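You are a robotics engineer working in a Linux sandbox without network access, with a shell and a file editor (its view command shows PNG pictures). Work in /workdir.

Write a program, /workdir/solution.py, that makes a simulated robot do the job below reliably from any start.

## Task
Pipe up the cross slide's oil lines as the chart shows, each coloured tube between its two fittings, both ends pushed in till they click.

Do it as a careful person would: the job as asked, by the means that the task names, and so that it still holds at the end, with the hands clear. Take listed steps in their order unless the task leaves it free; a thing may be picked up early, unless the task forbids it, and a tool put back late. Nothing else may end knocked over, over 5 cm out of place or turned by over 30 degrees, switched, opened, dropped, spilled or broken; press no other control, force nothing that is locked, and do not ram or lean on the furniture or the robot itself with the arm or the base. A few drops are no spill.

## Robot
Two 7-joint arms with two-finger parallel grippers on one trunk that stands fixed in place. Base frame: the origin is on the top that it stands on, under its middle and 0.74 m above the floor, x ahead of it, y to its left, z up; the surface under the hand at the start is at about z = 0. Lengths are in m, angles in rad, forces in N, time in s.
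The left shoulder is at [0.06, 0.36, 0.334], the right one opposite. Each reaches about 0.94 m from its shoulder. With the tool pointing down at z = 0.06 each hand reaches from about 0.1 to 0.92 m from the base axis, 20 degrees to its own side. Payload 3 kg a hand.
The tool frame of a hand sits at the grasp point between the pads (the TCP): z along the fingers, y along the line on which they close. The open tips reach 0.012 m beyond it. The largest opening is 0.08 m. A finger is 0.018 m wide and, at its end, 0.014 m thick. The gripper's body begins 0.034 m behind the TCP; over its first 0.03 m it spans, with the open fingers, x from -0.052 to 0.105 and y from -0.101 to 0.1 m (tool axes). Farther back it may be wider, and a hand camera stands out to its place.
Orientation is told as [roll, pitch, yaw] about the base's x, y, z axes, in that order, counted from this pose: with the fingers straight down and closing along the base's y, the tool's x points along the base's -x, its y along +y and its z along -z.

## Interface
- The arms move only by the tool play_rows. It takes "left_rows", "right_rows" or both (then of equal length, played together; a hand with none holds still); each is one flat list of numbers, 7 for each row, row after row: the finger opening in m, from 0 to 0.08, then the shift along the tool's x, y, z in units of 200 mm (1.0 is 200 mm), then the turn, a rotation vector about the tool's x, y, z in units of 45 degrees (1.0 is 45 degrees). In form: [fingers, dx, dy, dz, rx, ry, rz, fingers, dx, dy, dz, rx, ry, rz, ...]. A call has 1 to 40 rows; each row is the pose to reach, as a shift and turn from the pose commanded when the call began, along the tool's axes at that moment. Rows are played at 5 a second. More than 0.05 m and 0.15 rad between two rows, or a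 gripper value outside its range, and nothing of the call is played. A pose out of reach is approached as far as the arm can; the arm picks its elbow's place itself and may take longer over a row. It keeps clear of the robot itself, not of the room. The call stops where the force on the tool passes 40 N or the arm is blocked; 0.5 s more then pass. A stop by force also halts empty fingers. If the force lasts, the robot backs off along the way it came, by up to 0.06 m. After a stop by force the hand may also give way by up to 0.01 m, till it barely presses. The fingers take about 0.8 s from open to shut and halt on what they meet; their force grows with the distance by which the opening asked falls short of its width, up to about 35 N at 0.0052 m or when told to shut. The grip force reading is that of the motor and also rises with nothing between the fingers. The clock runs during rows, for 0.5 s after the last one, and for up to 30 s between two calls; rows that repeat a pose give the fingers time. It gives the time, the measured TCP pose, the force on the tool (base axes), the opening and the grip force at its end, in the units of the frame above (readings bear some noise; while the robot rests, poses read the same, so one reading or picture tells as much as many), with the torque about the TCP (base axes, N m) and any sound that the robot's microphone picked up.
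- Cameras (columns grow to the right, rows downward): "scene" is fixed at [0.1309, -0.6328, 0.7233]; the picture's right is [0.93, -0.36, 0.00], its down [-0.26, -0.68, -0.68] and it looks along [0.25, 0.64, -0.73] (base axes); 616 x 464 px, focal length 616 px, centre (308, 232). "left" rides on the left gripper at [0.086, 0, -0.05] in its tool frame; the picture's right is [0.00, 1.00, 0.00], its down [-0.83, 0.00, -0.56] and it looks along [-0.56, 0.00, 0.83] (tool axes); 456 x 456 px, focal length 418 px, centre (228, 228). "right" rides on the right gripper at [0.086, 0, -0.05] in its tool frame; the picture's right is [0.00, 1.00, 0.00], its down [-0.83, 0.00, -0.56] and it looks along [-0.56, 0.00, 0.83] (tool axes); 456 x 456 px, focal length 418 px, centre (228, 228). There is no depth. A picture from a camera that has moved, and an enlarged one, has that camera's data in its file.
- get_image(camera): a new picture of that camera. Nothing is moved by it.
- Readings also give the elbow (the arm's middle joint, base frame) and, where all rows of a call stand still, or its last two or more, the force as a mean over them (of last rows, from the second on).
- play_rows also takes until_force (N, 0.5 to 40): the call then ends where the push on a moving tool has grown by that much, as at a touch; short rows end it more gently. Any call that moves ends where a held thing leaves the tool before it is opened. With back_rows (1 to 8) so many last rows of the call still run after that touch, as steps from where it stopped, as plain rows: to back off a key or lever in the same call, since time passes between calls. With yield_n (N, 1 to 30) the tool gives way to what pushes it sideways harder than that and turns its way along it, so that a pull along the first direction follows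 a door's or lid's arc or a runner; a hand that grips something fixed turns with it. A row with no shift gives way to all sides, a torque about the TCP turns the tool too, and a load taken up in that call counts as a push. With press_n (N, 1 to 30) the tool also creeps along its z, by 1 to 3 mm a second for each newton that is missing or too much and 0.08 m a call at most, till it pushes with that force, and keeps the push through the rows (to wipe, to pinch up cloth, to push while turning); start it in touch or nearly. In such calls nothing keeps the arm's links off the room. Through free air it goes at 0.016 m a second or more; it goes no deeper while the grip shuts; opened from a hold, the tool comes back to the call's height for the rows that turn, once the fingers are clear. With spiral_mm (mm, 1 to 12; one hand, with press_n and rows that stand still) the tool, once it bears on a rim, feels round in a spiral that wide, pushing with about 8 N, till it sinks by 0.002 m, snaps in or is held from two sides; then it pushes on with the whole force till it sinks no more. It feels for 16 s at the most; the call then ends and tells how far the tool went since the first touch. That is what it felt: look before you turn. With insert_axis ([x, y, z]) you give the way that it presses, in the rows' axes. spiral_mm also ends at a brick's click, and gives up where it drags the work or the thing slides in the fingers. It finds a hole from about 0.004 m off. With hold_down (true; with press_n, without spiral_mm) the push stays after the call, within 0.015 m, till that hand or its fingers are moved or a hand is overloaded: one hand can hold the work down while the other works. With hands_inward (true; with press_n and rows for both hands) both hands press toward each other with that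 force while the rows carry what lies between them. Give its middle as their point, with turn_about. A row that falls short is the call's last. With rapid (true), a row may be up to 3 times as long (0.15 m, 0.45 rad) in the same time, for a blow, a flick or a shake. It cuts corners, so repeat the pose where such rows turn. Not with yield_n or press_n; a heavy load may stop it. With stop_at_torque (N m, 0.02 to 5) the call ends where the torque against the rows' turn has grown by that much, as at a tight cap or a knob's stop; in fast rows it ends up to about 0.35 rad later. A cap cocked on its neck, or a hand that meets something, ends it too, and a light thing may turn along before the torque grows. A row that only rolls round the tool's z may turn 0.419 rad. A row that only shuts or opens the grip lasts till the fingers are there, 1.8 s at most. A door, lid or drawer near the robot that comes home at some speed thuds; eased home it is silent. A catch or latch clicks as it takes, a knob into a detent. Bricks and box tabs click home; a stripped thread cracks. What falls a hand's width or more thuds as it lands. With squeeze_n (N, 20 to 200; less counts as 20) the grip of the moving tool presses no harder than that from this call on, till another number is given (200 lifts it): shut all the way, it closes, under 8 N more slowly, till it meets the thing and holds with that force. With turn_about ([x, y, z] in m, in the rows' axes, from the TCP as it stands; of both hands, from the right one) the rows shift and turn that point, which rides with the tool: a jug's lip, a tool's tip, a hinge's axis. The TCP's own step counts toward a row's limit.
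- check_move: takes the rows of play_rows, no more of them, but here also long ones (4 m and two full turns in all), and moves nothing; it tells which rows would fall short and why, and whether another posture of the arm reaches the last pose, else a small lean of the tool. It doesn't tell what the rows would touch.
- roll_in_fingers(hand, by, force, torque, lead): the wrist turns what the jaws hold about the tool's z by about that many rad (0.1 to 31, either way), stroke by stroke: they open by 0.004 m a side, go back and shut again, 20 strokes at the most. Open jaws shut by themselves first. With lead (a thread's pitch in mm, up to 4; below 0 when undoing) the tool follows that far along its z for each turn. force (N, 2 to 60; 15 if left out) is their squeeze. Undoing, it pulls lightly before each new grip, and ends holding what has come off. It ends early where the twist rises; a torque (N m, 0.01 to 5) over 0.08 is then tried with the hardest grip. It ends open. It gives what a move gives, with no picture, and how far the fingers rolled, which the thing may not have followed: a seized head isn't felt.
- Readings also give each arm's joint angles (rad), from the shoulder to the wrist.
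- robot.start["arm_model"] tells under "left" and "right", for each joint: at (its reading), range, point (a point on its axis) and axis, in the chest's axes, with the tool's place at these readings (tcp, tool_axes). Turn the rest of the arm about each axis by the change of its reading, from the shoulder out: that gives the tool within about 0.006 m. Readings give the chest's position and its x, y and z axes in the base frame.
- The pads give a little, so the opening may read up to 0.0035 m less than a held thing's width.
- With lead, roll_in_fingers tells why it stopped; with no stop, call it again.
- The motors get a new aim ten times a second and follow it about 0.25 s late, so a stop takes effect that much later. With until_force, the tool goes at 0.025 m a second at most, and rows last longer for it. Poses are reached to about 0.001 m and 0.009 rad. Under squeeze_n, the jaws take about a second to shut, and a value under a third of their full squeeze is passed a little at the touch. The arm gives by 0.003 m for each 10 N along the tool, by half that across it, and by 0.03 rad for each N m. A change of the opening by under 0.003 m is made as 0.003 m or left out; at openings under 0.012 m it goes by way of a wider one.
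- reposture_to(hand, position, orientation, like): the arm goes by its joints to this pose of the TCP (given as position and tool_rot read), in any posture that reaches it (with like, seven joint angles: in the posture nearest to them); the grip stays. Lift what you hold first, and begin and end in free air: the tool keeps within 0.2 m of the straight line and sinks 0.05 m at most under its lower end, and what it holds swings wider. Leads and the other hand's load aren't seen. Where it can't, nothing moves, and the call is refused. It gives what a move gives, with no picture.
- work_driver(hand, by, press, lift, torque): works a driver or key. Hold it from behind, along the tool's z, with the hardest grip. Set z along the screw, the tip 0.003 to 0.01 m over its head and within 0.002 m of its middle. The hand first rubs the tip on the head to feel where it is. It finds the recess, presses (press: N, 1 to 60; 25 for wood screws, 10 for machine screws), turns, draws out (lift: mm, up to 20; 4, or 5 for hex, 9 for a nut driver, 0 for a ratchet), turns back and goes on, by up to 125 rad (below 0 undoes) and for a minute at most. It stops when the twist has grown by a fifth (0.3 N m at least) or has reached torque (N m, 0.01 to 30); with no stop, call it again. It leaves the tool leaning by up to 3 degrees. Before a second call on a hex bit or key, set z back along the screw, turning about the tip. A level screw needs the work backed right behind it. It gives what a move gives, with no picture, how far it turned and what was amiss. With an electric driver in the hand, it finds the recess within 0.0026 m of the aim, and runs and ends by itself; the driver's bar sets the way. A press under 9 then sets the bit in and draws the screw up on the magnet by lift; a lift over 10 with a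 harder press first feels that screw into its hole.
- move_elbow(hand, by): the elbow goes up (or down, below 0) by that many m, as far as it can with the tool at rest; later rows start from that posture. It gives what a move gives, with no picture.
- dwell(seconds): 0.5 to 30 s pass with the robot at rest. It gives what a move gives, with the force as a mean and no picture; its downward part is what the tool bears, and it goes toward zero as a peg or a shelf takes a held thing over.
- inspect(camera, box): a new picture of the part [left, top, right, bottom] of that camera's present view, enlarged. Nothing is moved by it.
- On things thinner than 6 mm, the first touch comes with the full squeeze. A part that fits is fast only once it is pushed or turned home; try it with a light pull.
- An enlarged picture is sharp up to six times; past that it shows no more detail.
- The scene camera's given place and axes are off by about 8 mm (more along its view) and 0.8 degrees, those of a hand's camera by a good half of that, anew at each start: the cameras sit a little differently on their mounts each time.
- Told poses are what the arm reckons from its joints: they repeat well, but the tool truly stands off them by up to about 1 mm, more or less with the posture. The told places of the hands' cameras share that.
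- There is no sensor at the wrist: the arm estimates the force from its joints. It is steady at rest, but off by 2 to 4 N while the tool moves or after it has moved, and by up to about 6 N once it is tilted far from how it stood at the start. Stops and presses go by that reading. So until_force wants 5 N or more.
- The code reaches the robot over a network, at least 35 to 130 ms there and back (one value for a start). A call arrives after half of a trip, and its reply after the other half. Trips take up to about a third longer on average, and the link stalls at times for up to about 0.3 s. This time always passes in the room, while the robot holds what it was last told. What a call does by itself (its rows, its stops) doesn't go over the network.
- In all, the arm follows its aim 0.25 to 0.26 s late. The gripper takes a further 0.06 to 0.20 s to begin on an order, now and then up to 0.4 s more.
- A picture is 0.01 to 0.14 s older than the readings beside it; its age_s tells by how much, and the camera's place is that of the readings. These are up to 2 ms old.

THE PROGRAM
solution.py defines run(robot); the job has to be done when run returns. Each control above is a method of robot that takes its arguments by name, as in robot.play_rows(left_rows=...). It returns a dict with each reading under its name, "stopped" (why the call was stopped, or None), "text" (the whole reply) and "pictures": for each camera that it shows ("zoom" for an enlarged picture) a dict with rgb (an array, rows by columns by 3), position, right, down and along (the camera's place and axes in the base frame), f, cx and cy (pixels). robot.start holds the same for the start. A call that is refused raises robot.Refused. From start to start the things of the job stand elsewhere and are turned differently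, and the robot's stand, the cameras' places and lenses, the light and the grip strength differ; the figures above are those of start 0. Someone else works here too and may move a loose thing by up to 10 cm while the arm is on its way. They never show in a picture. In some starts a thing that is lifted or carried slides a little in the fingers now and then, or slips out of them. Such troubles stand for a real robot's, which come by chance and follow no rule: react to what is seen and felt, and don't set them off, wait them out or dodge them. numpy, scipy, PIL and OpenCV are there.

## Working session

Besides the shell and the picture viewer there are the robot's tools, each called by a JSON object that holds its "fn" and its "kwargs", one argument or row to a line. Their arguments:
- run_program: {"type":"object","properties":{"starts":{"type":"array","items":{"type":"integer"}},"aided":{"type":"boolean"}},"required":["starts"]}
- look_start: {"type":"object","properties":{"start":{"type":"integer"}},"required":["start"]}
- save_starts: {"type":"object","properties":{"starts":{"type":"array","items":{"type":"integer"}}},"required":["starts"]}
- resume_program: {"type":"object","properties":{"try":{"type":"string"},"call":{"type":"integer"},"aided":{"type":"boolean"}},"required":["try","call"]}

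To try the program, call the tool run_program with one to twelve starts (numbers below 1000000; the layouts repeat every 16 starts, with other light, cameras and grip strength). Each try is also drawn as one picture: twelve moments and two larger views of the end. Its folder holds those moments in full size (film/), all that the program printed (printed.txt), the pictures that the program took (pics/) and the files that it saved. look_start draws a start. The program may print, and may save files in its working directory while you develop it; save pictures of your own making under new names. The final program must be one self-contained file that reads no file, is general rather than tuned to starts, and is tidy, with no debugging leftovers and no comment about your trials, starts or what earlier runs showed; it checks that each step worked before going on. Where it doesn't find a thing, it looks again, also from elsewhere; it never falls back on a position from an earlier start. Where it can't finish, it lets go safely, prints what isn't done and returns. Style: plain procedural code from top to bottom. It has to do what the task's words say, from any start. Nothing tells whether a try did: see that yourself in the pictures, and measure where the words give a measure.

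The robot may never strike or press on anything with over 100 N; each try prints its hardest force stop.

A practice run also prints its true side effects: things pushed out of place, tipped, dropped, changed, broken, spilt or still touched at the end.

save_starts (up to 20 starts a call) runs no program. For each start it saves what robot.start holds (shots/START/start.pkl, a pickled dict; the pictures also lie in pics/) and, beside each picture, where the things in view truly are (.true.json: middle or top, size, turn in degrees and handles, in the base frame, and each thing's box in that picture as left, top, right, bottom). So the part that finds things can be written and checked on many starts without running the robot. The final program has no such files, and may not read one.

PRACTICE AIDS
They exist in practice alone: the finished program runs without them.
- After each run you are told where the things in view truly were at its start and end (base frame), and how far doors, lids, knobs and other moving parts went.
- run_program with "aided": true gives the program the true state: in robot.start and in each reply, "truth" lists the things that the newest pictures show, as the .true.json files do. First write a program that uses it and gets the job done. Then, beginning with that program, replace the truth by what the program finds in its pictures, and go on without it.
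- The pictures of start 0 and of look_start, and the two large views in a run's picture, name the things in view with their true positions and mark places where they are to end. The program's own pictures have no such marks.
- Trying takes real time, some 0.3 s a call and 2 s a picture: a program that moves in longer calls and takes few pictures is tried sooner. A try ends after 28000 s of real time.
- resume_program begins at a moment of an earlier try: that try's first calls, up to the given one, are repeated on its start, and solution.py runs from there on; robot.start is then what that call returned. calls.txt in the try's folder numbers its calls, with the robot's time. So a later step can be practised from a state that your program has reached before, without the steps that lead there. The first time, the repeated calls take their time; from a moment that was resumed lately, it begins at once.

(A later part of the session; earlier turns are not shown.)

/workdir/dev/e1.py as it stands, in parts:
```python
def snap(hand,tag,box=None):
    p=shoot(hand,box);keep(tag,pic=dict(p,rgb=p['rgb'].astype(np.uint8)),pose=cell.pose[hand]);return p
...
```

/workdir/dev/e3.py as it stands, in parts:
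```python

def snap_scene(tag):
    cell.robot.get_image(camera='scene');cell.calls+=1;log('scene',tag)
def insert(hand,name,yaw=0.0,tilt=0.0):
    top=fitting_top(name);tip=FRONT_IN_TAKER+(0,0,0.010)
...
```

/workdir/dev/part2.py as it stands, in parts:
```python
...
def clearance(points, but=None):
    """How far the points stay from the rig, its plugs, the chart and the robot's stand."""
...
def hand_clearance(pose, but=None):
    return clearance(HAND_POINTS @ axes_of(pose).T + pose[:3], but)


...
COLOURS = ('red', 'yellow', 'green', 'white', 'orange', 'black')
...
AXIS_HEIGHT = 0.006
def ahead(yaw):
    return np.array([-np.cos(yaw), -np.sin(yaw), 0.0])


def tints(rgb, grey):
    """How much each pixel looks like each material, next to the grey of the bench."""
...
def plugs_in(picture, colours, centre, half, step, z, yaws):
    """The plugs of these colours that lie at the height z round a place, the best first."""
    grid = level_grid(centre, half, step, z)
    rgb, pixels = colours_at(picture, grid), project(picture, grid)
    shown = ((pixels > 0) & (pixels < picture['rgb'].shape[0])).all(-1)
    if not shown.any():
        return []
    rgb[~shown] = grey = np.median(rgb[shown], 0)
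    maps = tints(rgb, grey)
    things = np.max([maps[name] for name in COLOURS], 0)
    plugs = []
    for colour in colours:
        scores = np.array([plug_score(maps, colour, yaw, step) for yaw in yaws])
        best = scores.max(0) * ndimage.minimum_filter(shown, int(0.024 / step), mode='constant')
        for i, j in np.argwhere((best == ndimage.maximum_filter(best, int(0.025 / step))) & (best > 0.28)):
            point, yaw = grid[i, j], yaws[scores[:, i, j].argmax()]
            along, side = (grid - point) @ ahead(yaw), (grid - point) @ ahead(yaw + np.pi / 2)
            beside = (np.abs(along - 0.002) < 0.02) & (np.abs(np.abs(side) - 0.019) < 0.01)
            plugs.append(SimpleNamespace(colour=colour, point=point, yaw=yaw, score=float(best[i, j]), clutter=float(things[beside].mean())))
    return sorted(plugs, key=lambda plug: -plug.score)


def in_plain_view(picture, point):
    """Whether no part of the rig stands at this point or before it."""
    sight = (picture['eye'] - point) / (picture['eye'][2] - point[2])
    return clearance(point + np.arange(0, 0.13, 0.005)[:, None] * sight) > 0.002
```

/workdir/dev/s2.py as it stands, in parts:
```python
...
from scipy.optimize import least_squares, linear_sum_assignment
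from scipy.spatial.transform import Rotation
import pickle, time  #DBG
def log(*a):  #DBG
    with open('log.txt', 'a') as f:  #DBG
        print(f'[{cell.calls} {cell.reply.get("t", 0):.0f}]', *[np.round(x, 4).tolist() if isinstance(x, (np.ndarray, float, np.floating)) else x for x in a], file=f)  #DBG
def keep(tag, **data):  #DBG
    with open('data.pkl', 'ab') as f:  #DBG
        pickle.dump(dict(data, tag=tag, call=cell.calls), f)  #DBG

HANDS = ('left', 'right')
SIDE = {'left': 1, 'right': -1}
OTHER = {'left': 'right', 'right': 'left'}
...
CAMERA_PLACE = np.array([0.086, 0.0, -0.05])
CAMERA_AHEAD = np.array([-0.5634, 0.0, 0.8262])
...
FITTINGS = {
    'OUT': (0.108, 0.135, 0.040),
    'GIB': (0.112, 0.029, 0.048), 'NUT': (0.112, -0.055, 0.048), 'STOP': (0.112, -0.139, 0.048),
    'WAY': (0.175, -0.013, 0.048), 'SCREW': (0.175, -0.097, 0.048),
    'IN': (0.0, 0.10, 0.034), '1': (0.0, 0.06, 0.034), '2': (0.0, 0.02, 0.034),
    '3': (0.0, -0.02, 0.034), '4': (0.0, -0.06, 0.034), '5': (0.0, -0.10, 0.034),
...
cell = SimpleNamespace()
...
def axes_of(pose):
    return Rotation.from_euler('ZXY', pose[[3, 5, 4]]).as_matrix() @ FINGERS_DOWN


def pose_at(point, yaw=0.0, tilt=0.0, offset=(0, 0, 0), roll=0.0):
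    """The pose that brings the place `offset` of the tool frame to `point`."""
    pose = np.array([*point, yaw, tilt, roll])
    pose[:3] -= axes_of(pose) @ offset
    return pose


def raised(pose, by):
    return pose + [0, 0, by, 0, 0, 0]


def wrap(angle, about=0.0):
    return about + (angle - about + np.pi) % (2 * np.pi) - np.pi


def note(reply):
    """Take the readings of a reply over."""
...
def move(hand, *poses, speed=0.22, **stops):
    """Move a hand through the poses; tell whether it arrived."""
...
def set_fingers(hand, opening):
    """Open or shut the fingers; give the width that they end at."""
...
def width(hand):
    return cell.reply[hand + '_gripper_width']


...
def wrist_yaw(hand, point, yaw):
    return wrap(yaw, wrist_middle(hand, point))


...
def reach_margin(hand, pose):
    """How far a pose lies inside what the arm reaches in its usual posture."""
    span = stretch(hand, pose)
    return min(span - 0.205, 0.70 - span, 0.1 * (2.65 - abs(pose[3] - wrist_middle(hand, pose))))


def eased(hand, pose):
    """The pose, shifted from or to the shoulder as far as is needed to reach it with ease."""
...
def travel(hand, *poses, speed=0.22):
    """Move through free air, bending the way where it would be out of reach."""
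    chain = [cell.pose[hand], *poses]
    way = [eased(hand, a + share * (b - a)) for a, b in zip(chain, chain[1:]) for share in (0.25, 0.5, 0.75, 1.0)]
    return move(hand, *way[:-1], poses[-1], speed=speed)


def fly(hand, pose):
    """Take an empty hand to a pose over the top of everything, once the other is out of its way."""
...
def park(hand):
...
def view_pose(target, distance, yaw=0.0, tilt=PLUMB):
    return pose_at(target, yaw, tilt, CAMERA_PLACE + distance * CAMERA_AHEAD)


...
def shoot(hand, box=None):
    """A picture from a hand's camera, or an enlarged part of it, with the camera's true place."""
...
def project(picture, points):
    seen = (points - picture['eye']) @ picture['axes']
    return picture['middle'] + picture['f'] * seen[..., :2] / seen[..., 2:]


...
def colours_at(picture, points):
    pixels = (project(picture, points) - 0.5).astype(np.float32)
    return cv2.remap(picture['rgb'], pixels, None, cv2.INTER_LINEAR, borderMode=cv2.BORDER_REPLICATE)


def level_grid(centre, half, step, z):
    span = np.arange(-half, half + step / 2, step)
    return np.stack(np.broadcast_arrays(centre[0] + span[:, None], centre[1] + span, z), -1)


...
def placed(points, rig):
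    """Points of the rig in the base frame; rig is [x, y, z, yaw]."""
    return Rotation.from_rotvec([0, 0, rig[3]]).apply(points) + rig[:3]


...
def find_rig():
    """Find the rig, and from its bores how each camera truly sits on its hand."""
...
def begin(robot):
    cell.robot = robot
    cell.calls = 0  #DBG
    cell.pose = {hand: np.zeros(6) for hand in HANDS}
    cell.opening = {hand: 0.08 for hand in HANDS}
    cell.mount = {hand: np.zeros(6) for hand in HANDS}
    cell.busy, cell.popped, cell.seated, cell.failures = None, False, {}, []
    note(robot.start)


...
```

View /workdir/dev/m.png

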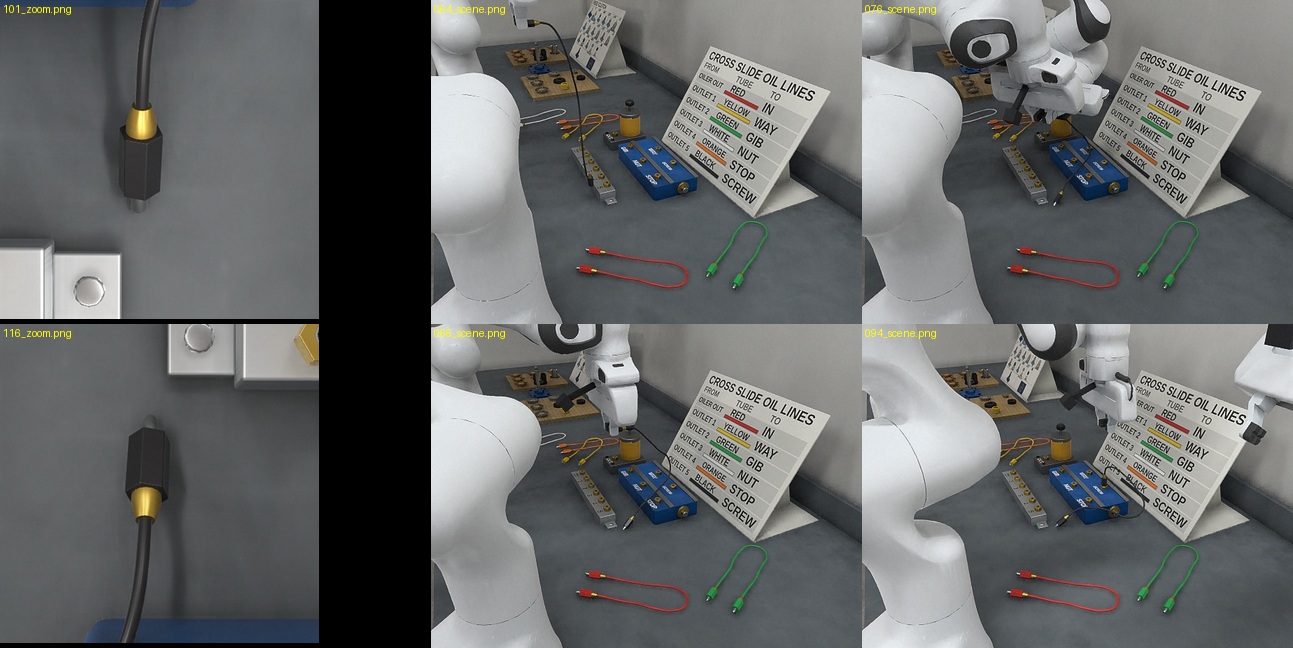

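```bash
cd /workdir/dev; python - <<'E'
p=open('part2.py').read()
p=p.replace("(best > 0.28)","(best > 0.33)")
open('part2.py','w').write(p)
s=open('src.py').read()
s=s.replace("from scipy.spatial.transform","from scipy.spatial import cKDTree\nfrom scipy.spatial.transform")
s=s.replace("""HANDS = ('left', 'right')""","""def snap(tag):  #DBG
    cell.robot.get_image(camera='scene'); cell.calls += 1; log('scene', tag)  #DBG
def small(p):  #DBG
    return dict(p, rgb=p['rgb'].astype(np.uint8))  #DBG

HANDS = ('left', 'right')""",1).replace("#DBG\n\ndef snap","#DBG\ndef snap")
s=s.replace("    note(robot.start)","    cell.clutter = np.zeros((1, 3))\n    note(robot.start)")
open('src.py','w').write(s)
E
cat > part3.py <<'E'


def in_field(picture, points):
    """Whether a picture shows these points, clear of the open fingers."""
    column, row = np.moveaxis(project(picture, points), -1, 0)
    aside = np.abs(column - 228)
    return (aside < 228) & (row > 0) & (row < np.where(aside < 130, 456, 345))


def note_clutter(picture, but):
    """Remember where anything lies on the bench but the tube of one colour."""
    grid = level_grid(picture['eye'], 0.24, 0.002, 0.003)
    rgb = colours_at(picture, grid)
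    around = cv2.medianBlur(rgb.astype(np.uint8), 11)
    odd = ndimage.binary_opening(np.abs(rgb - around).max(2) > 0.3 * around.mean(2), np.ones((1, 2)))
    if but:
        odd &= ndimage.maximum_filter(tints(rgb, np.median(rgb, (0, 1)))[but], 9) < 0.4
    cell.clutter = np.r_[cell.clutter[~in_field(picture, cell.clutter)], grid[odd & in_field(picture, grid)]]


def look_down(x, y, colours, yaw=0.0):
    """The plugs of these colours that the nearer hand sees round a place."""
    hand = cell.busy if cell.busy and abs(y) < 0.2 else HANDS[int(y < 0)]
    cell.opening[hand] = 0.08
    fly(hand, view_pose((max(x, 0.2), y, 0), 0.45, yaw))
    picture = shoot(hand)
    note_clutter(picture, colours[0] if len(colours) == 1 else None)
    plugs = plugs_in(picture, colours, picture['eye'], 0.24, 0.00125, AXIS_HEIGHT, np.radians(np.arange(0, 360, 12)))
    plugs = [plug for plug in plugs if in_plain_view(picture, plug.point)]
    keep('look', pic=small(picture), plugs=plugs, colours=colours, clutter=cell.clutter)  #DBG
    log('look', [(p.colour, np.round(p.point[:2], 3).tolist(), round(float(np.degrees(wrap(p.yaw)))), round(p.score, 2), round(p.clutter, 2)) for p in plugs])  #DBG
    return plugs


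def survey(colours, x=0.30, yaw=0.0):
    """The two best plugs of each colour on the whole bench."""
    way = -1 if cell.busy == 'left' else 1
    seen = [plug for y in (-0.42, -0.14, 0.14, 0.42) for plug in look_down(x, cell.rig[1] + way * y, colours, yaw)]
    found = {colour: [] for colour in colours}
    for plug in sorted(seen, key=lambda plug: -plug.score):
        same = found[plug.colour]
        if len(same) < 2 and all(np.linalg.norm(plug.point - other.point) > 0.015 for other in same):
            same.append(plug)
    return found


def enlarged(hand, point, half):
    """A picture of what lies within `half` of a point."""
    pose, axes = cell.pose[hand], axes_of(cell.pose[hand])
    seen = (point - pose[:3]) @ axes - CAMERA_PLACE
    depth = seen @ CAMERA_AHEAD
    size = int(np.clip(418 * half / depth, 38, 228))
    middle = 228 + 418 * np.array([seen[1], seen @ np.cross(CAMERA_AHEAD, [0, 1, 0])]) / depth
    column, row = np.clip(middle, size, 456 - size).astype(int).tolist()
    return shoot(hand, [column - size, row - size, column + size, row + size])


def study(hand, plug, yaw):
    """A plug's exact place from right above it, or None if it isn't there."""
    views = [view_pose(plug.point, height, yaw) for height in (0.24, 0.30, 0.36, 0.42)]
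    fly(hand, eased(hand, next((view for view in views if hand_clearance(view) > 0.03 and reach_margin(hand, view) > 0.01), views[-1])))
    picture = enlarged(hand, plug.point, 0.05)
    yaws = plug.yaw + np.radians(np.arange(-30, 31, 2))
    plugs = plugs_in(picture, [plug.colour], plug.point, 0.045, 0.0005, AXIS_HEIGHT, yaws)
    plugs = [near for near in plugs if np.linalg.norm(near.point - plug.point) < 0.015]
    keep('study', pic=small(picture), plugs=plugs, plug=plug)  #DBG
    log('study', [(p.colour, np.round(p.point[:2], 4).tolist(), round(float(np.degrees(wrap(p.yaw)))), round(p.score, 2), round(p.clutter, 2)) for p in plugs], [(t['centre'], (t['yaw'] + 90)) for t in cell.reply.get('truth', []) if t['name'] == plug.colour + ' tube end'])  #DBG
    return plugs[0] if plugs else None


# ---------------------------------------------------------------- picking up and laying down

# The ways to take a plug: how far before the hexagon's middle, the tilt, whether with the camera
# on the tube's side, and a cost. Only the first two leave the other hand room to take it over.
GRASPS = (
    (0.0125, 0.0, False, 0.0), (0.0105, 0.25, False, 0.5),
    (0.0, 0.0, False, 1.3), (-0.003, 0.25, False, 1.4), (-0.003, 0.5, False, 1.5), (-0.003, 0.7, False, 1.8),
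    (0.0, 0.0, True, 1.6), (-0.003, 0.45, True, 1.9), (-0.036, 0.0, False, 2.0), (-0.036, 0.0, True, 2.2),
    (-0.036, 0.5, False, 2.1), (-0.055, 0.5, False, 2.3), (-0.055, 0.75, False, 2.4),
)
PICK_OPENING = 0.026


def grasp_pose(hand, plug, grasp):
    forward, tilt, flipped, _ = grasp
    point = plug.point + forward * ahead(plug.yaw)
    point[2] = 0.0114 * np.cos(tilt) + 0.009 * np.sin(tilt) + (0.002 if forward > -0.02 else 0.0005)
    return pose_at(point, wrist_yaw(hand, point, plug.yaw + np.pi * flipped), tilt)


def serves(hand, grasp, fitting):
    """Whether this grasp lets the other hand take the plug over and bring it to the fitting."""
    return grasp in GRASPS[:2] and reach_margin(OTHER[hand], seating_pose(fitting, 0.0, 0.0)) > -0.005


def choose_grasp(plugs, fitting):
    """The cheapest plug, hand and grasp for which there is room and reach."""
    options = []
    for plug in plugs:
        for hand in HANDS:
            for grasp in GRASPS:
                margin = reach_margin(hand, grasp_pose(hand, plug, grasp))
                failed = sum(1 + (grasp == tried) for point, tried in cell.failures if np.linalg.norm(plug.point - point) < 0.02)
                cost = grasp[3] + 1.5 * (grasp in GRASPS[:2] and not serves(hand, grasp, fitting)) + 30 * max(0.005 - margin, 0)
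                if margin > -0.02:
                    options.append((cost + 2 * plug.clutter - 2 * plug.score + 0.5 * failed, plug, hand, grasp))
    for _, plug, hand, grasp in sorted(options, key=lambda option: option[0]):
        if hand_clearance(grasp_pose(hand, plug, grasp)) > 0.002:
            log('grasp', hand, grasp, grasp_pose(hand, plug, grasp)[:5], 'room', hand_clearance(grasp_pose(hand, plug, grasp)), 'reach', reach_margin(hand, grasp_pose(hand, plug, grasp)))  #DBG
            return plug, hand, grasp
    return None


def holding(hand, thinnest=0.010):
    return thinnest < width(hand) < 0.0145


def let_go(hand):
    set_fingers(hand, PICK_OPENING)
    here = cell.pose[hand]
    travel(hand, raised(here, 0.03), eased(hand, raised(here, 0.14)), speed=0.15)


def pick(hand, plug, grasp):
    """Take a plug and lift it; give the place of the hexagon's front in the hand, or None."""
    plug = study(hand, plug, grasp_pose(hand, plug, grasp)[3])
    if plug is None:
        return None
    pose = grasp_pose(hand, plug, grasp)
    pose[3] = wrap(pose[3], cell.pose[hand][3])
    over = eased(hand, raised(pose, 0.11))
    cell.opening[hand] = PICK_OPENING
    if move(hand, over, raised(pose, 0.04), raised(pose, 0.018), speed=0.15):
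        move(hand, pose, speed=0.03, until_force=9)
    if np.linalg.norm(cell.pose[hand][:3] - pose[:3]) < 0.005:
        thinnest = 0.010 if grasp[0] > -0.02 else 0.0015
        set_fingers(hand, 0.0)
        front = (plug.point + 0.011 * ahead(plug.yaw) - cell.pose[hand][:3]) @ axes_of(cell.pose[hand])
        if holding(hand, thinnest):
            move(hand, raised(pose, 0.035), over, speed=0.12)
            if holding(hand, thinnest):
                return front
    let_go(hand)
    return None


def free_spot(origin, distances, fitting):
    """A clear place round `origin` at which a plug that points away from there is easy to pick up."""
    clutter, options = cKDTree(cell.clutter), []
    for yaw in np.radians(np.arange(-180, 180, 12)):
        for distance in distances:
            spot = SimpleNamespace(point=np.r_[origin[:2], AXIS_HEIGHT] + distance * ahead(yaw), yaw=yaw)
            lane = spot.point + np.arange(-0.10, 0.041, 0.02)[:, None] * ahead(yaw)
            room = min(clearance(lane), 0.45 - abs(spot.point[1] - cell.rig[1]), spot.point[0] - 0.12, 0.03)
            if room > 0.005:
                poses = [(hand, grasp_pose(hand, spot, GRASPS[0])) for hand in HANDS if serves(hand, GRASPS[0], fitting)]
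                reach, pose = max(((reach_margin(hand, pose) + 0.02, pose) for hand, pose in poses), key=lambda pair: pair[0])
                ease = min(reach, hand_clearance(pose), 0.04)
                options.append((2 * ease + min(clutter.query(lane[2:])[0].min(), 0.05) + room - 0.1 * abs(distance - distances[0]), spot))
                spot.why = np.round([ease, clutter.query(lane[2:])[0].min(), room, distance], 3).tolist()  #DBG
    log('spot', *[(np.round(o[1].point[:2], 3).tolist(), round(float(np.degrees(o[1].yaw))), o[1].why) for o in sorted(options, key=lambda o: -o[0])[:1]])  #DBG
    return max(options, key=lambda option: option[0])[1]


def put_down(hand, spot, grasp=None):
    """Lay the held plug on a spot; with no grasp given, it stands on end in the fingers."""
    here = cell.pose[hand]
    if grasp is None:
        pose = pose_at(spot.point + (0, 0, 0.032), here[3])
    else:
        forward, tilt, flipped, _ = grasp
        pose = raised(grasp_pose(hand, spot, (forward, 0.0, flipped, 0)), 0.002 + 0.022 * np.sin(tilt))
    while hand_clearance(pose) < 0.005:
        pose = raised(pose, 0.005)
    height = max(here[2], 0.16)
    travel(hand, raised(here, height - here[2]), raised(pose, height - pose[2]), raised(pose, 0.015), speed=0.15)
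    move(hand, pose, speed=0.03, until_force=7)
    let_go(hand)
    snap('put')  #DBG


HANGING_LENGTH, HANGING_OFFSET = 0.335, 0.07


def lay_out(hand, spot, yaw):
    """With the tube hanging from an upright plug, trail its other end onto a spot."""
    line = ahead(spot.yaw)
    start = spot.point + 0.05 * line - HANGING_OFFSET * ahead(yaw) + (0, 0, HANGING_LENGTH)
    travel(hand, pose_at((*start[:2], cell.pose[hand][2]), yaw), pose_at(start + (0, 0, 0.03), yaw), speed=0.12)
    snap('hang')  #DBG
    move(hand, *(pose_at(start - back * line - (0, 0, down), yaw) for back, down in ((0.0, 0.0), (0.05, 0.02), (0.12, 0.06))), speed=0.08)
    snap('laid')  #DBG


# ---------------------------------------------------------------- from hand to hand
# A plug that was picked off the bench lies across the fingers. The other hand takes it from behind,
# with its fingers crosswise to the first one's, so that the two grips line it up in both directions.

GIVING_TILT, TAKING_ROLL = np.radians(-47), np.radians(50)
FRONT_IN_TAKER = np.array([0.0, 0.0, 0.022])


def hand_over(giver, front, place, lean):
    """Pass the plug to the other hand, which leans so on it; tell whether that hand holds it."""
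    taker, side = OTHER[giver], SIDE[giver]

    def giving(back=0.0):
        return pose_at(place, -side * np.pi / 2, GIVING_TILT, front + (-0.4 * back, 0, back))

    def taking(aside=0.0, back=0.0):
        return pose_at(place, 0.0, lean, FRONT_IN_TAKER + (aside, 0, back), side * TAKING_ROLL)

    here = cell.pose[giver]
    way = [raised(giving(), max(here[2] - giving()[2], 0.0))]
    if place[2] > 0.35:
        way = [pose_at((*here[:2], 0.30), here[3]), pose_at((place[0], here[1], 0.55), here[3]), raised(giving(), 0.08)]
    if not (travel(giver, *way, giving(), speed=0.18) and holding(giver)):
        return False
    cell.opening[taker] = 0.04
    near = travel(taker, raised(taking(0.05, 0.16), 0.05), taking(0.05, 0.06)) and move(taker, taking(0.05), taking(), speed=0.07)
    snap('near')  #DBG
    keep('fromQ', pic=small(shoot(taker, [108, 170, 348, 410])))  #DBG
    if near:
        set_fingers(taker, 0.0)
    if not (near and 0.010 < width(taker) < 0.016):
        set_fingers(taker, 0.04)
        move(taker, taking(0.05), taking(0.05, 0.10), speed=0.1)
        park(taker)
        return False
    set_fingers(giver, PICK_OPENING)
    move(giver, giving(0.08), speed=0.12)
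    park(giver)
    cell.busy = taker
    keep('inQ', pic=small(shoot(taker, [148, 230, 308, 390])))  #DBG
    return holding(taker)


# ---------------------------------------------------------------- pushing in

TIP_IN_TAKER = 0.010
OILER_LEAN = np.radians(-22)


def fitting_top(name):
    return placed(FITTINGS[name], cell.rig)


def lean_at(fitting):
    return OILER_LEAN if fitting == 'OUT' else 0.0


def seating_pose(fitting, yaw, height):
    """The pose that holds a plug upright with its tip so high over a fitting."""
    return pose_at(fitting_top(fitting) + (0, 0, height + TIP_IN_TAKER), yaw, lean_at(fitting), FRONT_IN_TAKER)


def push_in(hand, fitting, yaw):
    """Push the held plug into a fitting; tell whether it clicked."""
    over = eased(hand, seating_pose(fitting, yaw, 0.11))
    if not (travel(hand, over, speed=0.12) and move(hand, seating_pose(fitting, yaw, 0.04), seating_pose(fitting, yaw, 0.008), speed=0.08) and holding(hand)):
        return False
    keep('hover', pic=small(shoot(hand, [148, 250, 308, 410])), pose=cell.pose[hand], fitting=fitting)  #DBG
    move(hand, seating_pose(fitting, yaw, -0.004), speed=0.012, until_force=6)
    heard = cell.reply['text']
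    down = axes_of(cell.pose[hand]).T @ (0, 0, -1)
    note(cell.robot.play_rows(**{hand + '_rows': [0.0] * 35}, press_n=22, spiral_mm=4, insert_axis=down.tolist()))
    cell.calls += 1  #DBG
    log('spiral', [l[:90] for l in cell.reply['text'].split('\n') if not l.startswith(('left_', 'right_', 'chest', 't:', 'truth')) and 'allow' not in l], np.round((cell.pose[hand] - seating_pose(fitting, yaw, -0.01)) * 1000, 1), width(hand))  #DBG
    if 'heard: snap' in heard + cell.reply['text']:
        let_go(hand)
        snap('seated')  #DBG
        return True
    keep('failed', pic=small(shoot(hand, [148, 250, 308, 410])), pose=cell.pose[hand], fitting=fitting)  #DBG
    move(hand, raised(cell.pose[hand], 0.04), over, speed=0.08)
    return False


# ---------------------------------------------------------------- the job

def loose_plugs(colour, anchor):
    """The loose plugs of a tube: first where they should be, then anywhere."""
    def usable(plugs):
        return [plug for plug in plugs if anchor is None or 0.02 < np.linalg.norm(plug.point - fitting_top(anchor)) < 0.40][:2]

    return (usable(look_down(*cell.places[colour][:2], [colour])) or usable(survey([colour])[colour])
            or usable(survey([colour], 0.42, 0.5)[colour]))


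def fit_end(colour, fitting, anchor):
    """One try at bringing a loose end of a tube into a fitting; `anchor` holds its other end, if any does."""
    choice = choose_grasp(loose_plugs(colour, anchor), fitting)
    if choice is None:
        return
    plug, giver, grasp = choice
    cell.places[colour] = plug.point
    front = pick(giver, plug, grasp)
    if front is None:
        cell.failures.append((plug.point, grasp))
        return
    origin = plug.point if anchor is None else fitting_top(anchor)
    if not serves(giver, grasp, fitting):
        spot = free_spot(origin, (0.20, 0.16, 0.24, 0.28), fitting)
        put_down(giver, spot, grasp)
        cell.places[colour] = spot.point
        return
    taker, top = OTHER[giver], fitting_top(fitting)
    if anchor is None:
        spot = free_spot(top, (0.22, 0.19, 0.25), cell.partner[fitting])
        place, yaw = np.array([cell.rig[0] - 0.04, np.clip(spot.point[1], -0.12, 0.12), 0.47]), np.clip(spot.yaw, -1.0, 1.0)
    else:
        spot = free_spot(origin, (0.22, 0.19, 0.25), fitting)
        place, yaw = np.array([0.37, np.clip(origin[1], -0.15, 0.15), 0.23]), 0.0
    cell.places[colour] = spot.point
    if not hand_over(giver, front, place, lean_at(fitting)):
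        hand = cell.busy
        if holding(hand, 0.0015):
            put_down(hand, spot, grasp if hand == giver else None)
        else:
            let_go(hand)
        return
    if anchor is None:
        lay_out(taker, spot, yaw)
    if push_in(taker, fitting, yaw):
        cell.seated[fitting] = colour
    else:
        put_down(taker, spot if anchor else free_spot(spot.point, (0.16, 0.12, 0.20), fitting))


def connect(colour, ends):
    for _ in range(8):
        empty = [name for name in ends if name not in cell.seated]
        if not empty:
            break
        log('=====', colour, empty[0])  #DBG
        fit_end(colour, empty[0], next((name for name in ends if name in cell.seated), None))
        print(colour, empty[0], empty[0] in cell.seated, round(cell.reply['t']), 'pop' * cell.popped, end='; ')  #DBG
        if cell.reply['t'] > LIMIT: return  #DBG
E
cat > e5.py <<'E'


LIMIT = 330
def run(robot):
    begin(robot)
    for hand in HANDS:
        park(hand)
    find_rig()
    lines = {'red': ('IN', 'OUT'), 'yellow': ('1', 'WAY'), 'green': ('2', 'GIB'), 'white': ('3', 'NUT'), 'orange': ('4', 'STOP'), 'black': ('5', 'SCREW')}
    cell.partner = {a: b for ends in lines.values() for a, b in (ends, ends[::-1])}
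    found = survey(COLOURS)
    cell.places = {colour: np.mean([plug.point for plug in plugs], 0) if plugs else cell.rig[:3] for colour, plugs in found.items()}
    for colour in sorted(lines, key=lambda colour: abs(cell.places[colour][1] - cell.rig[1])):
        connect(colour, lines[colour])
        if cell.reply['t'] > LIMIT: break
    for hand in HANDS:
        park(hand)
E
cat > build.sh <<'E'
#!/bin/bash
cd /workdir/dev; cat src.py part2.py part3.py ${1:-e5.py} > ../solution.py; cp ../solution.py s2.py; python -c "import s2"
E
chmod +x build.sh; ./build.sh; cat > t10.py <<'E'
from s2 import *
import s2,time
s2.log=lambda *a:print('   ',*a)
L={'IN':'OUT','1':'WAY','2':'GIB','3':'NUT','4':'STOP','5':'SCREW'}
cell.clutter=np.zeros((1,3))
for rig in ((.27,0),(.27,.1),(.32,.05),(.32,.15)):
    cell.rig=np.array([*rig,0,0]);cell.seated={k:1 for k in FITTINGS};print(rig,'OUT clear',hand_clearance(seating_pose('OUT',0,-0.01),'OUT'),{n:[round(reach_margin(h,seating_pose(n,0,0)),2) for h in HANDS] for n in ('IN','1','5','OUT','STOP')})
    for a,b in L.items():
        t=time.time();free_spot(fitting_top(a),(0.22,0.19,0.25),b)
print(time.time()-t)
E
python t10.py
```

```text
(0.27, 0) OUT clear 0.013236409211862058 {'IN': [np.float64(0.05), np.float64(0.07)], '1': [np.float64(0.08), np.float64(0.08)], '5': [np.float64(0.07), np.float64(0.05)], 'OUT': [np.float64(0.05), np.float64(0.09)], 'STOP': [np.float64(0.09), np.float64(0.1)]}
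    spot ([0.338, 0.309], -108, [0.04, 0.407, 0.03, 0.22])
    spot ([0.338, 0.269], -108, [0.04, 0.384, 0.03, 0.22])
    spot ([0.347, 0.258], -108, [0.04, 0.385, 0.03, 0.25])
    spot ([0.347, -0.258], 108, [0.027, 0.385, 0.03, 0.25])
    spot ([0.347, -0.298], 108, [0.04, 0.407, 0.03, 0.25])
    spot ([0.338, -0.309], 108, [0.04, 0.407, 0.03, 0.22])
(0.27, 0.1) OUT clear 0.013236409211862045 {'IN': [np.float64(-0.02), np.float64(0.07)], '1': [np.float64(0.01), np.float64(0.07)], '5': [np.float64(0.08), np.float64(0.08)], 'OUT': [np.float64(-0.0), np.float64(0.08)], 'STOP': [np.float64(0.1), np.float64(0.11)]}
    spot ([0.338, 0.409], -108, [0.04, 0.476, 0.03, 0.22])
    spot ([0.338, 0.369], -108, [0.039, 0.447, 0.03, 0.22])
    spot ([0.347, 0.358], -108, [0.04, 0.446, 0.03, 0.25])
    spot ([0.296, -0.169], 96, [0.04, 0.31, 0.023, 0.25])
    spot ([0.293, -0.179], 96, [0.04, 0.311, 0.03, 0.22])
    spot ([0.338, -0.209], 108, [0.04, 0.354, 0.03, 0.22])
(0.32, 0.05) OUT clear 0.01323640921186203 {'IN': [np.float64(0.05), np.float64(0.08)], '1': [np.float64(0.07), np.float64(0.08)], '5': [np.float64(0.09), np.float64(0.1)], 'OUT': [np.float64(0.06), np.float64(0.09)], 'STOP': [np.float64(0.1), np.float64(0.12)]}
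    spot ([0.388, 0.359], -108, [0.04, 0.477, 0.03, 0.22])
    spot ([0.388, 0.319], -108, [0.04, 0.453, 0.03, 0.22])
    spot ([0.397, 0.308], -108, [0.04, 0.454, 0.03, 0.25])
    spot ([0.346, -0.219], 96, [0.04, 0.375, 0.023, 0.25])
    spot ([0.343, -0.229], 96, [0.04, 0.377, 0.03, 0.22])
    spot ([0.343, -0.269], 96, [0.04, 0.396, 0.03, 0.22])
(0.32, 0.15) OUT clear 0.013236409211862072 {'IN': [np.float64(-0.0), np.float64(0.07)], '1': [np.float64(0.01), np.float64(0.07)], '5': [np.float64(0.1), np.float64(0.09)], 'OUT': [np.float64(0.03), np.float64(0.08)], 'STOP': [np.float64(0.11), np.float64(0.11)]}
    spot ([0.388, 0.459], -108, [0.04, 0.546, 0.03, 0.22])
    spot ([0.388, 0.419], -108, [0.04, 0.517, 0.03, 0.22])
    spot ([0.21, -0.021], 60, [0.04, 0.198, 0.03, 0.22])
    spot ([0.21, -0.061], 60, [0.04, 0.213, 0.03, 0.22])
    spot ([0.21, -0.101], 60, [0.04, 0.232, 0.03, 0.22])
    spot ([0.297, -0.169], 84, [0.04, 0.322, 0.03, 0.22])
0.19662857055664062
```

{"fn": "run_program", "kwargs": {
  "starts": [1,2,4,8],
  "aided": true
}}

```text
start 1: the program ran to its end; ended at 341 s after 163 calls; force stops 0; side effects: none; picture: runs/018_start1/film.png
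truly, at the start (base frame, m): red oil tube middle [0.299, -0.317, 0.003]; red tube end middle [0.229, -0.233, 0.006], turned -127.0 degrees; red tube end middle [0.199, -0.272, 0.006], turned -127.0 degrees; yellow oil tube middle [0.398, 0.352, 0.004]; yellow tube end middle [0.306, 0.29, 0.006], turned -46.0 degrees; yellow tube end middle [0.347, 0.256, 0.006], turned -43.0 degrees; green oil tube middle [0.508, -0.331, 0.003]; green tube end middle [0.405, -0.368, 0.006], turned -57.0 degrees; green tube end middle [0.432, -0.41, 0.006], turned -57.0 degrees; white oil tube middle [0.284, 0.483, 0.003]; white tube end middle [0.175, 0.475, 0.006], turned -73.0 degrees; white tube end middle [0.19, 0.427, 0.006], turned -73.0 degrees; orange oil tube middle [0.431, 0.377, 0.004]; orange tube end middle [0.323, 0.4, 0.006], turned -89.0 degrees; orange tube end middle [0.325, 0.351, 0.006], turned -87.0 degrees; black oil tube middle [0.312, -0.125, 0.003]
truly, at the end (base frame, m): red oil tube middle [0.25, 0.015, 0.003]; red tube end middle [0.19, -0.071, 0.006], turned -16.0 degrees; red tube end middle [0.257, -0.103, 0.006], turned -8.0 degrees; yellow oil tube middle [0.409, 0.038, 0.076]; yellow tube end middle [0.494, 0.037, 0.058], turned 88.0 degrees; yellow tube end middle [0.319, 0.11, 0.044], turned -123.0 degrees; green oil tube middle [0.508, -0.331, 0.003]; green tube end middle [0.405, -0.368, 0.006], turned -57.0 degrees; green tube end middle [0.432, -0.41, 0.006], turned -57.0 degrees; white oil tube middle [0.284, 0.483, 0.003]; white tube end middle [0.175, 0.475, 0.006], turned -73.0 degrees; white tube end middle [0.19, 0.427, 0.006], turned -73.0 degrees; orange oil tube middle [0.431, 0.376, 0.003]; orange tube end middle [0.324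, 0.401, 0.006], turned -89.0 degrees; orange tube end middle [0.326, 0.35, 0.006], turned -91.0 degrees; black oil tube middle [0.41, -0.007, 0.078]
black 5 True 131 ; black SCREW True 182 ; yellow 1 True 242 ; yellow WAY True 301 ; red IN False 334 ;

start 2: the program crashed; ended at 185 s after 81 calls; force stops 0; side effects: yellow tube a is still touched; picture: runs/018_start2/film.png
truly, at the start (base frame, m): red oil tube middle [0.344, -0.187, 0.003]; red tube end middle [0.238, -0.162, 0.006], turned -90.0 degrees; red tube end middle [0.238, -0.212, 0.006], turned -90.0 degrees; yellow oil tube middle [0.306, 0.335, 0.006]; yellow tube end middle [0.201, 0.309, 0.006], turned 99.0 degrees; yellow tube end middle [0.238, 0.263, 0.007], turned 144.0 degrees; green oil tube middle [0.399, -0.34, 0.003]; green tube end middle [0.317, -0.269, 0.006], turned -118.0 degrees; green tube end middle [0.294, -0.313, 0.006], turned -118.0 degrees; white oil tube middle [0.29, 0.421, 0.003]; white tube end middle [0.212, 0.499, 0.006], turned -125.0 degrees; white tube end middle [0.188, 0.456, 0.006], turned -122.0 degrees; orange oil tube middle [0.392, 0.479, 0.003]; orange tube end middle [0.294, 0.528, 0.006], turned -104.0 degrees; orange tube end middle [0.282, 0.479, 0.006], turned -104.0 degrees; black oil tube middle [0.453, -0.089, 0.003]
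truly, at the end (base frame, m): red oil tube middle [0.344, -0.187, 0.003]; yellow oil tube middle [0.174, 0.185, 0.063]; yellow tube end middle [0.187, 0.088, 0.065], turned 152.0 degrees; yellow tube end middle [0.267, 0.195, 0.006], turned -80.0 degrees; green oil tube middle [0.399, -0.34, 0.003]; white oil tube middle [0.29, 0.421, 0.003]; white tube end middle [0.212, 0.499, 0.006], turned -125.0 degrees; white tube end middle [0.188, 0.456, 0.006], turned -122.0 degrees; orange oil tube middle [0.392, 0.479, 0.003]; orange tube end middle [0.294, 0.528, 0.006], turned -104.0 degrees; orange tube end middle [0.282, 0.479, 0.006], turned -104.0 degrees; black oil tube middle [0.453, -0.089, 0.003]; black tube end middle [0.355, -0.06, 0.006], turned -104.0 degrees; black tube end middle [0.343, -0.109, 0.006], turned -104.0 degrees
yellow 1 False 86 ; yellow 1 False 108 ; yellow 1 False 131 ; yellow 1 False 153 ; Traceback (most recent call last):
  File "<frozen runpy>", line 203, in _run_module_as_main
  File "<frozen runpy>", line 88, in _run_code
  File "solution.py", line 805, in run
    connect(colour, lines[colour])
    ~~~~~~~^^^^^^^^^^^^^^^^^^^^^^^
  File "solution.py", line 789, in connect
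    fit_end(colour, empty[0], next((name for name in ends if name in cell.seated), None))
    ~~~~~~~^^^^^^^^^^^^^^^^^^^^^^^^^^^^^^^^^^^^^^^^^^^^^^^^^^^^^^^^^^^^^^^^^^^^^^^^^^^^^^
  File "solution.py", line 757, in fit_end
    put_down(giver, spot, grasp)
    ~~~~~~~~^^^^^^^^^^^^^^^^^^^^
  File "solution.py", line 631, in put_down
    move(hand, pose, speed=0.03, until_force=7)
    ~~~~^^^^^^^^^^^^^^^^^^^^^^^^^^^^^^^^^^^^^^^
  File "solution.py", line 104, in move
    note(cell.robot.play_rows(**rows_for(hand, path[first:first + 40]), **stops))
         ~~~~~~~~~~~~~~~~~~~~^^^^^^^^^^^^^^^^^^^^^^^^^^^^^^^^^^^^^^^^^^^^^^^^^^^
           ~~~~~~~~~~~~^^
Refused: row 1 steps farther than a row can; nothing moved

start 4: the program crashed; ended at 157 s after 74 calls; force stops 0; side effects: black tube b is still touched; picture: runs/018_start4/film.png
truly, at the start (base frame, m): red oil tube middle [0.31, -0.266, 0.003]; red tube end middle [0.205, -0.293, 0.006], turned -62.0 degrees; red tube end middle [0.228, -0.337, 0.006], turned -62.0 degrees; yellow oil tube middle [0.301, 0.218, 0.003]; yellow tube end middle [0.2, 0.258, 0.006], turned -98.0 degrees; yellow tube end middle [0.192, 0.208, 0.006], turned -98.0 degrees; green oil tube middle [0.385, -0.398, 0.003]; green tube end middle [0.283, -0.437, 0.006], turned -56.0 degrees; green tube end middle [0.31, -0.478, 0.006], turned -56.0 degrees; white oil tube middle [0.482, 0.353, 0.003]; white tube end middle [0.374, 0.366, 0.006], turned -84.0 degrees; white tube end middle [0.378, 0.316, 0.006], turned -84.0 degrees; orange oil tube middle [0.285, 0.349, 0.003]; orange tube end middle [0.176, 0.35, 0.006], turned -78.0 degrees; orange tube end middle [0.187, 0.302, 0.006], turned -78.0 degrees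; black oil tube middle [0.378, -0.191, 0.003]
truly, at the end (base frame, m): red oil tube middle [0.31, -0.265, 0.003]; red tube end middle [0.204, -0.293, 0.006], turned -62.0 degrees; red tube end middle [0.229, -0.337, 0.006], turned -61.0 degrees; yellow oil tube middle [0.301, 0.218, 0.003]; yellow tube end middle [0.2, 0.258, 0.006], turned -98.0 degrees; yellow tube end middle [0.192, 0.208, 0.006], turned -98.0 degrees; green oil tube middle [0.385, -0.398, 0.003]; green tube end middle [0.283, -0.437, 0.006], turned -56.0 degrees; green tube end middle [0.31, -0.478, 0.006], turned -56.0 degrees; white oil tube middle [0.482, 0.353, 0.003]; white tube end middle [0.374, 0.366, 0.006], turned -84.0 degrees; white tube end middle [0.378, 0.316, 0.006], turned -84.0 degrees; orange oil tube middle [0.285, 0.349, 0.003]; orange tube end middle [0.176, 0.35, 0.006], turned -78.0 degrees; orange tube end middle [0.187, 0.302, 0.006], turned -78.0 degrees; black oil tube middle [0.373, -0.127, 0.1]
black 5 True 129 ; Traceback (most recent call last):
  File "<frozen runpy>", line 203, in _run_module_as_main
  File "<frozen runpy>", line 88, in _run_code
  File "solution.py", line 805, in run
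    connect(colour, lines[colour])
    ~~~~~~~^^^^^^^^^^^^^^^^^^^^^^^
  File "solution.py", line 789, in connect
    fit_end(colour, empty[0], next((name for name in ends if name in cell.seated), None))
    ~~~~~~~^^^^^^^^^^^^^^^^^^^^^^^^^^^^^^^^^^^^^^^^^^^^^^^^^^^^^^^^^^^^^^^^^^^^^^^^^^^^^^
  File "solution.py", line 771, in fit_end
    put_down(hand, spot, grasp if hand == giver else None)
    ~~~~~~~~^^^^^^^^^^^^^^^^^^^^^^^^^^^^^^^^^^^^^^^^^^^^^^
  File "solution.py", line 631, in put_down
    move(hand, pose, speed=0.03, until_force=7)
    ~~~~^^^^^^^^^^^^^^^^^^^^^^^^^^^^^^^^^^^^^^^
  File "solution.py", line 104, in move
    note(cell.robot.play_rows(**rows_for(hand, path[first:first + 40]), **stops))
         ~~~~~~~~~~~~~~~~~~~~^^^^^^^^^^^^^^^^^^^^^^^^^^^^^^^^^^^^^^^^^^^^^^^^^^^
           ~~~~~~~~~~~~^^
Refused: row 1 steps farther than a row can; nothing moved

start 8: the program crashed; ended at 163 s after 74 calls; force stops 0; side effects: black tube b is still touched; picture: runs/018_start8/film.png
truly, at the start (base frame, m): red oil tube middle [0.334, -0.208, 0.003]; red tube end middle [0.236, -0.16, 0.006], turned -102.0 degrees; red tube end middle [0.226, -0.209, 0.006], turned -102.0 degrees; yellow oil tube middle [0.279, 0.208, 0.003]; yellow tube end middle [0.18, 0.19, 0.006], turned -81.0 degrees; yellow tube end middle [0.188, 0.14, 0.006], turned -81.0 degrees; green oil tube middle [0.435, -0.414, 0.003]; green tube end middle [0.352, -0.342, 0.006], turned -118.0 degrees; green tube end middle [0.329, -0.387, 0.006], turned -118.0 degrees; white oil tube middle [0.376, 0.445, 0.003]; white tube end middle [0.308, 0.53, 0.006], turned -129.0 degrees; white tube end middle [0.277, 0.491, 0.006], turned -129.0 degrees; orange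 oil tube middle [0.287, 0.355, 0.003]; orange tube end middle [0.18, 0.374, 0.006], turned -87.0 degrees; orange tube end middle [0.183, 0.324, 0.006], turned -87.0 degrees; black oil tube middle [0.3, 0.021, 0.03]
truly, at the end (base frame, m): red oil tube middle [0.333, -0.211, 0.003]; red tube end middle [0.236, -0.161, 0.006], turned -106.0 degrees; red tube end middle [0.226, -0.209, 0.006], turned -102.0 degrees; yellow oil tube middle [0.279, 0.208, 0.003]; yellow tube end middle [0.18, 0.19, 0.006], turned -81.0 degrees; yellow tube end middle [0.188, 0.14, 0.006], turned -81.0 degrees; green oil tube middle [0.435, -0.414, 0.003]; green tube end middle [0.352, -0.342, 0.006], turned -118.0 degrees; green tube end middle [0.329, -0.387, 0.006], turned -118.0 degrees; white oil tube middle [0.376, 0.445, 0.003]; orange oil tube middle [0.287, 0.355, 0.003]; orange tube end middle [0.18, 0.374, 0.006], turned -87.0 degrees; orange tube end middle [0.183, 0.324, 0.006], turned -87.0 degrees; black oil tube middle [0.3, -0.055, 0.14]; black tube end middle [0.319, -0.05, 0.044], turned 57.0 degrees; black tube end middle [0.362, -0.123, 0.172], turned 135.0 degrees
black 5 True 131 ; Traceback (most recent call last):
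  File "<frozen runpy>", line 203, in _run_module_as_main
  File "<frozen runpy>", line 88, in _run_code
  File "solution.py", line 805, in run
    connect(colour, lines[colour])
    ~~~~~~~^^^^^^^^^^^^^^^^^^^^^^^
  File "solution.py", line 789, in connect
    fit_end(colour, empty[0], next((name for name in ends if name in cell.seated), None))
    ~~~~~~~^^^^^^^^^^^^^^^^^^^^^^^^^^^^^^^^^^^^^^^^^^^^^^^^^^^^^^^^^^^^^^^^^^^^^^^^^^^^^^
  File "solution.py", line 771, in fit_end
    put_down(hand, spot, grasp if hand == giver else None)
    ~~~~~~~~^^^^^^^^^^^^^^^^^^^^^^^^^^^^^^^^^^^^^^^^^^^^^^
  File "solution.py", line 630, in put_down
    travel(hand, raised(here, height - here[2]), raised(pose, height - pose[2]), raised(pose, 0.015), speed=0.15)
    ~~~~~~^^^^^^^^^^^^^^^^^^^^^^^^^^^^^^^^^^^^^^^^^^^^^^^^^^^^^^^^^^^^^^^^^^^^^^^^^^^^^^^^^^^^^^^^^^^^^^^^^^^^^^^
  File "solution.py", line 169, in travel
    return move(hand, *way[:-1], poses[-1], speed=speed)
  File "solution.py", line 104, in move
    note(cell.robot.play_rows(**rows_for(hand, path[first:first + 40]), **stops))
         ~~~~~~~~~~~~~~~~~~~~^^^^^^^^^^^^^^^^^^^^^^^^^^^^^^^^^^^^^^^^^^^^^^^^^^^
           ~~~~~~~~~~~~^^
Refused: row 1 steps farther than a row can; nothing moved
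```

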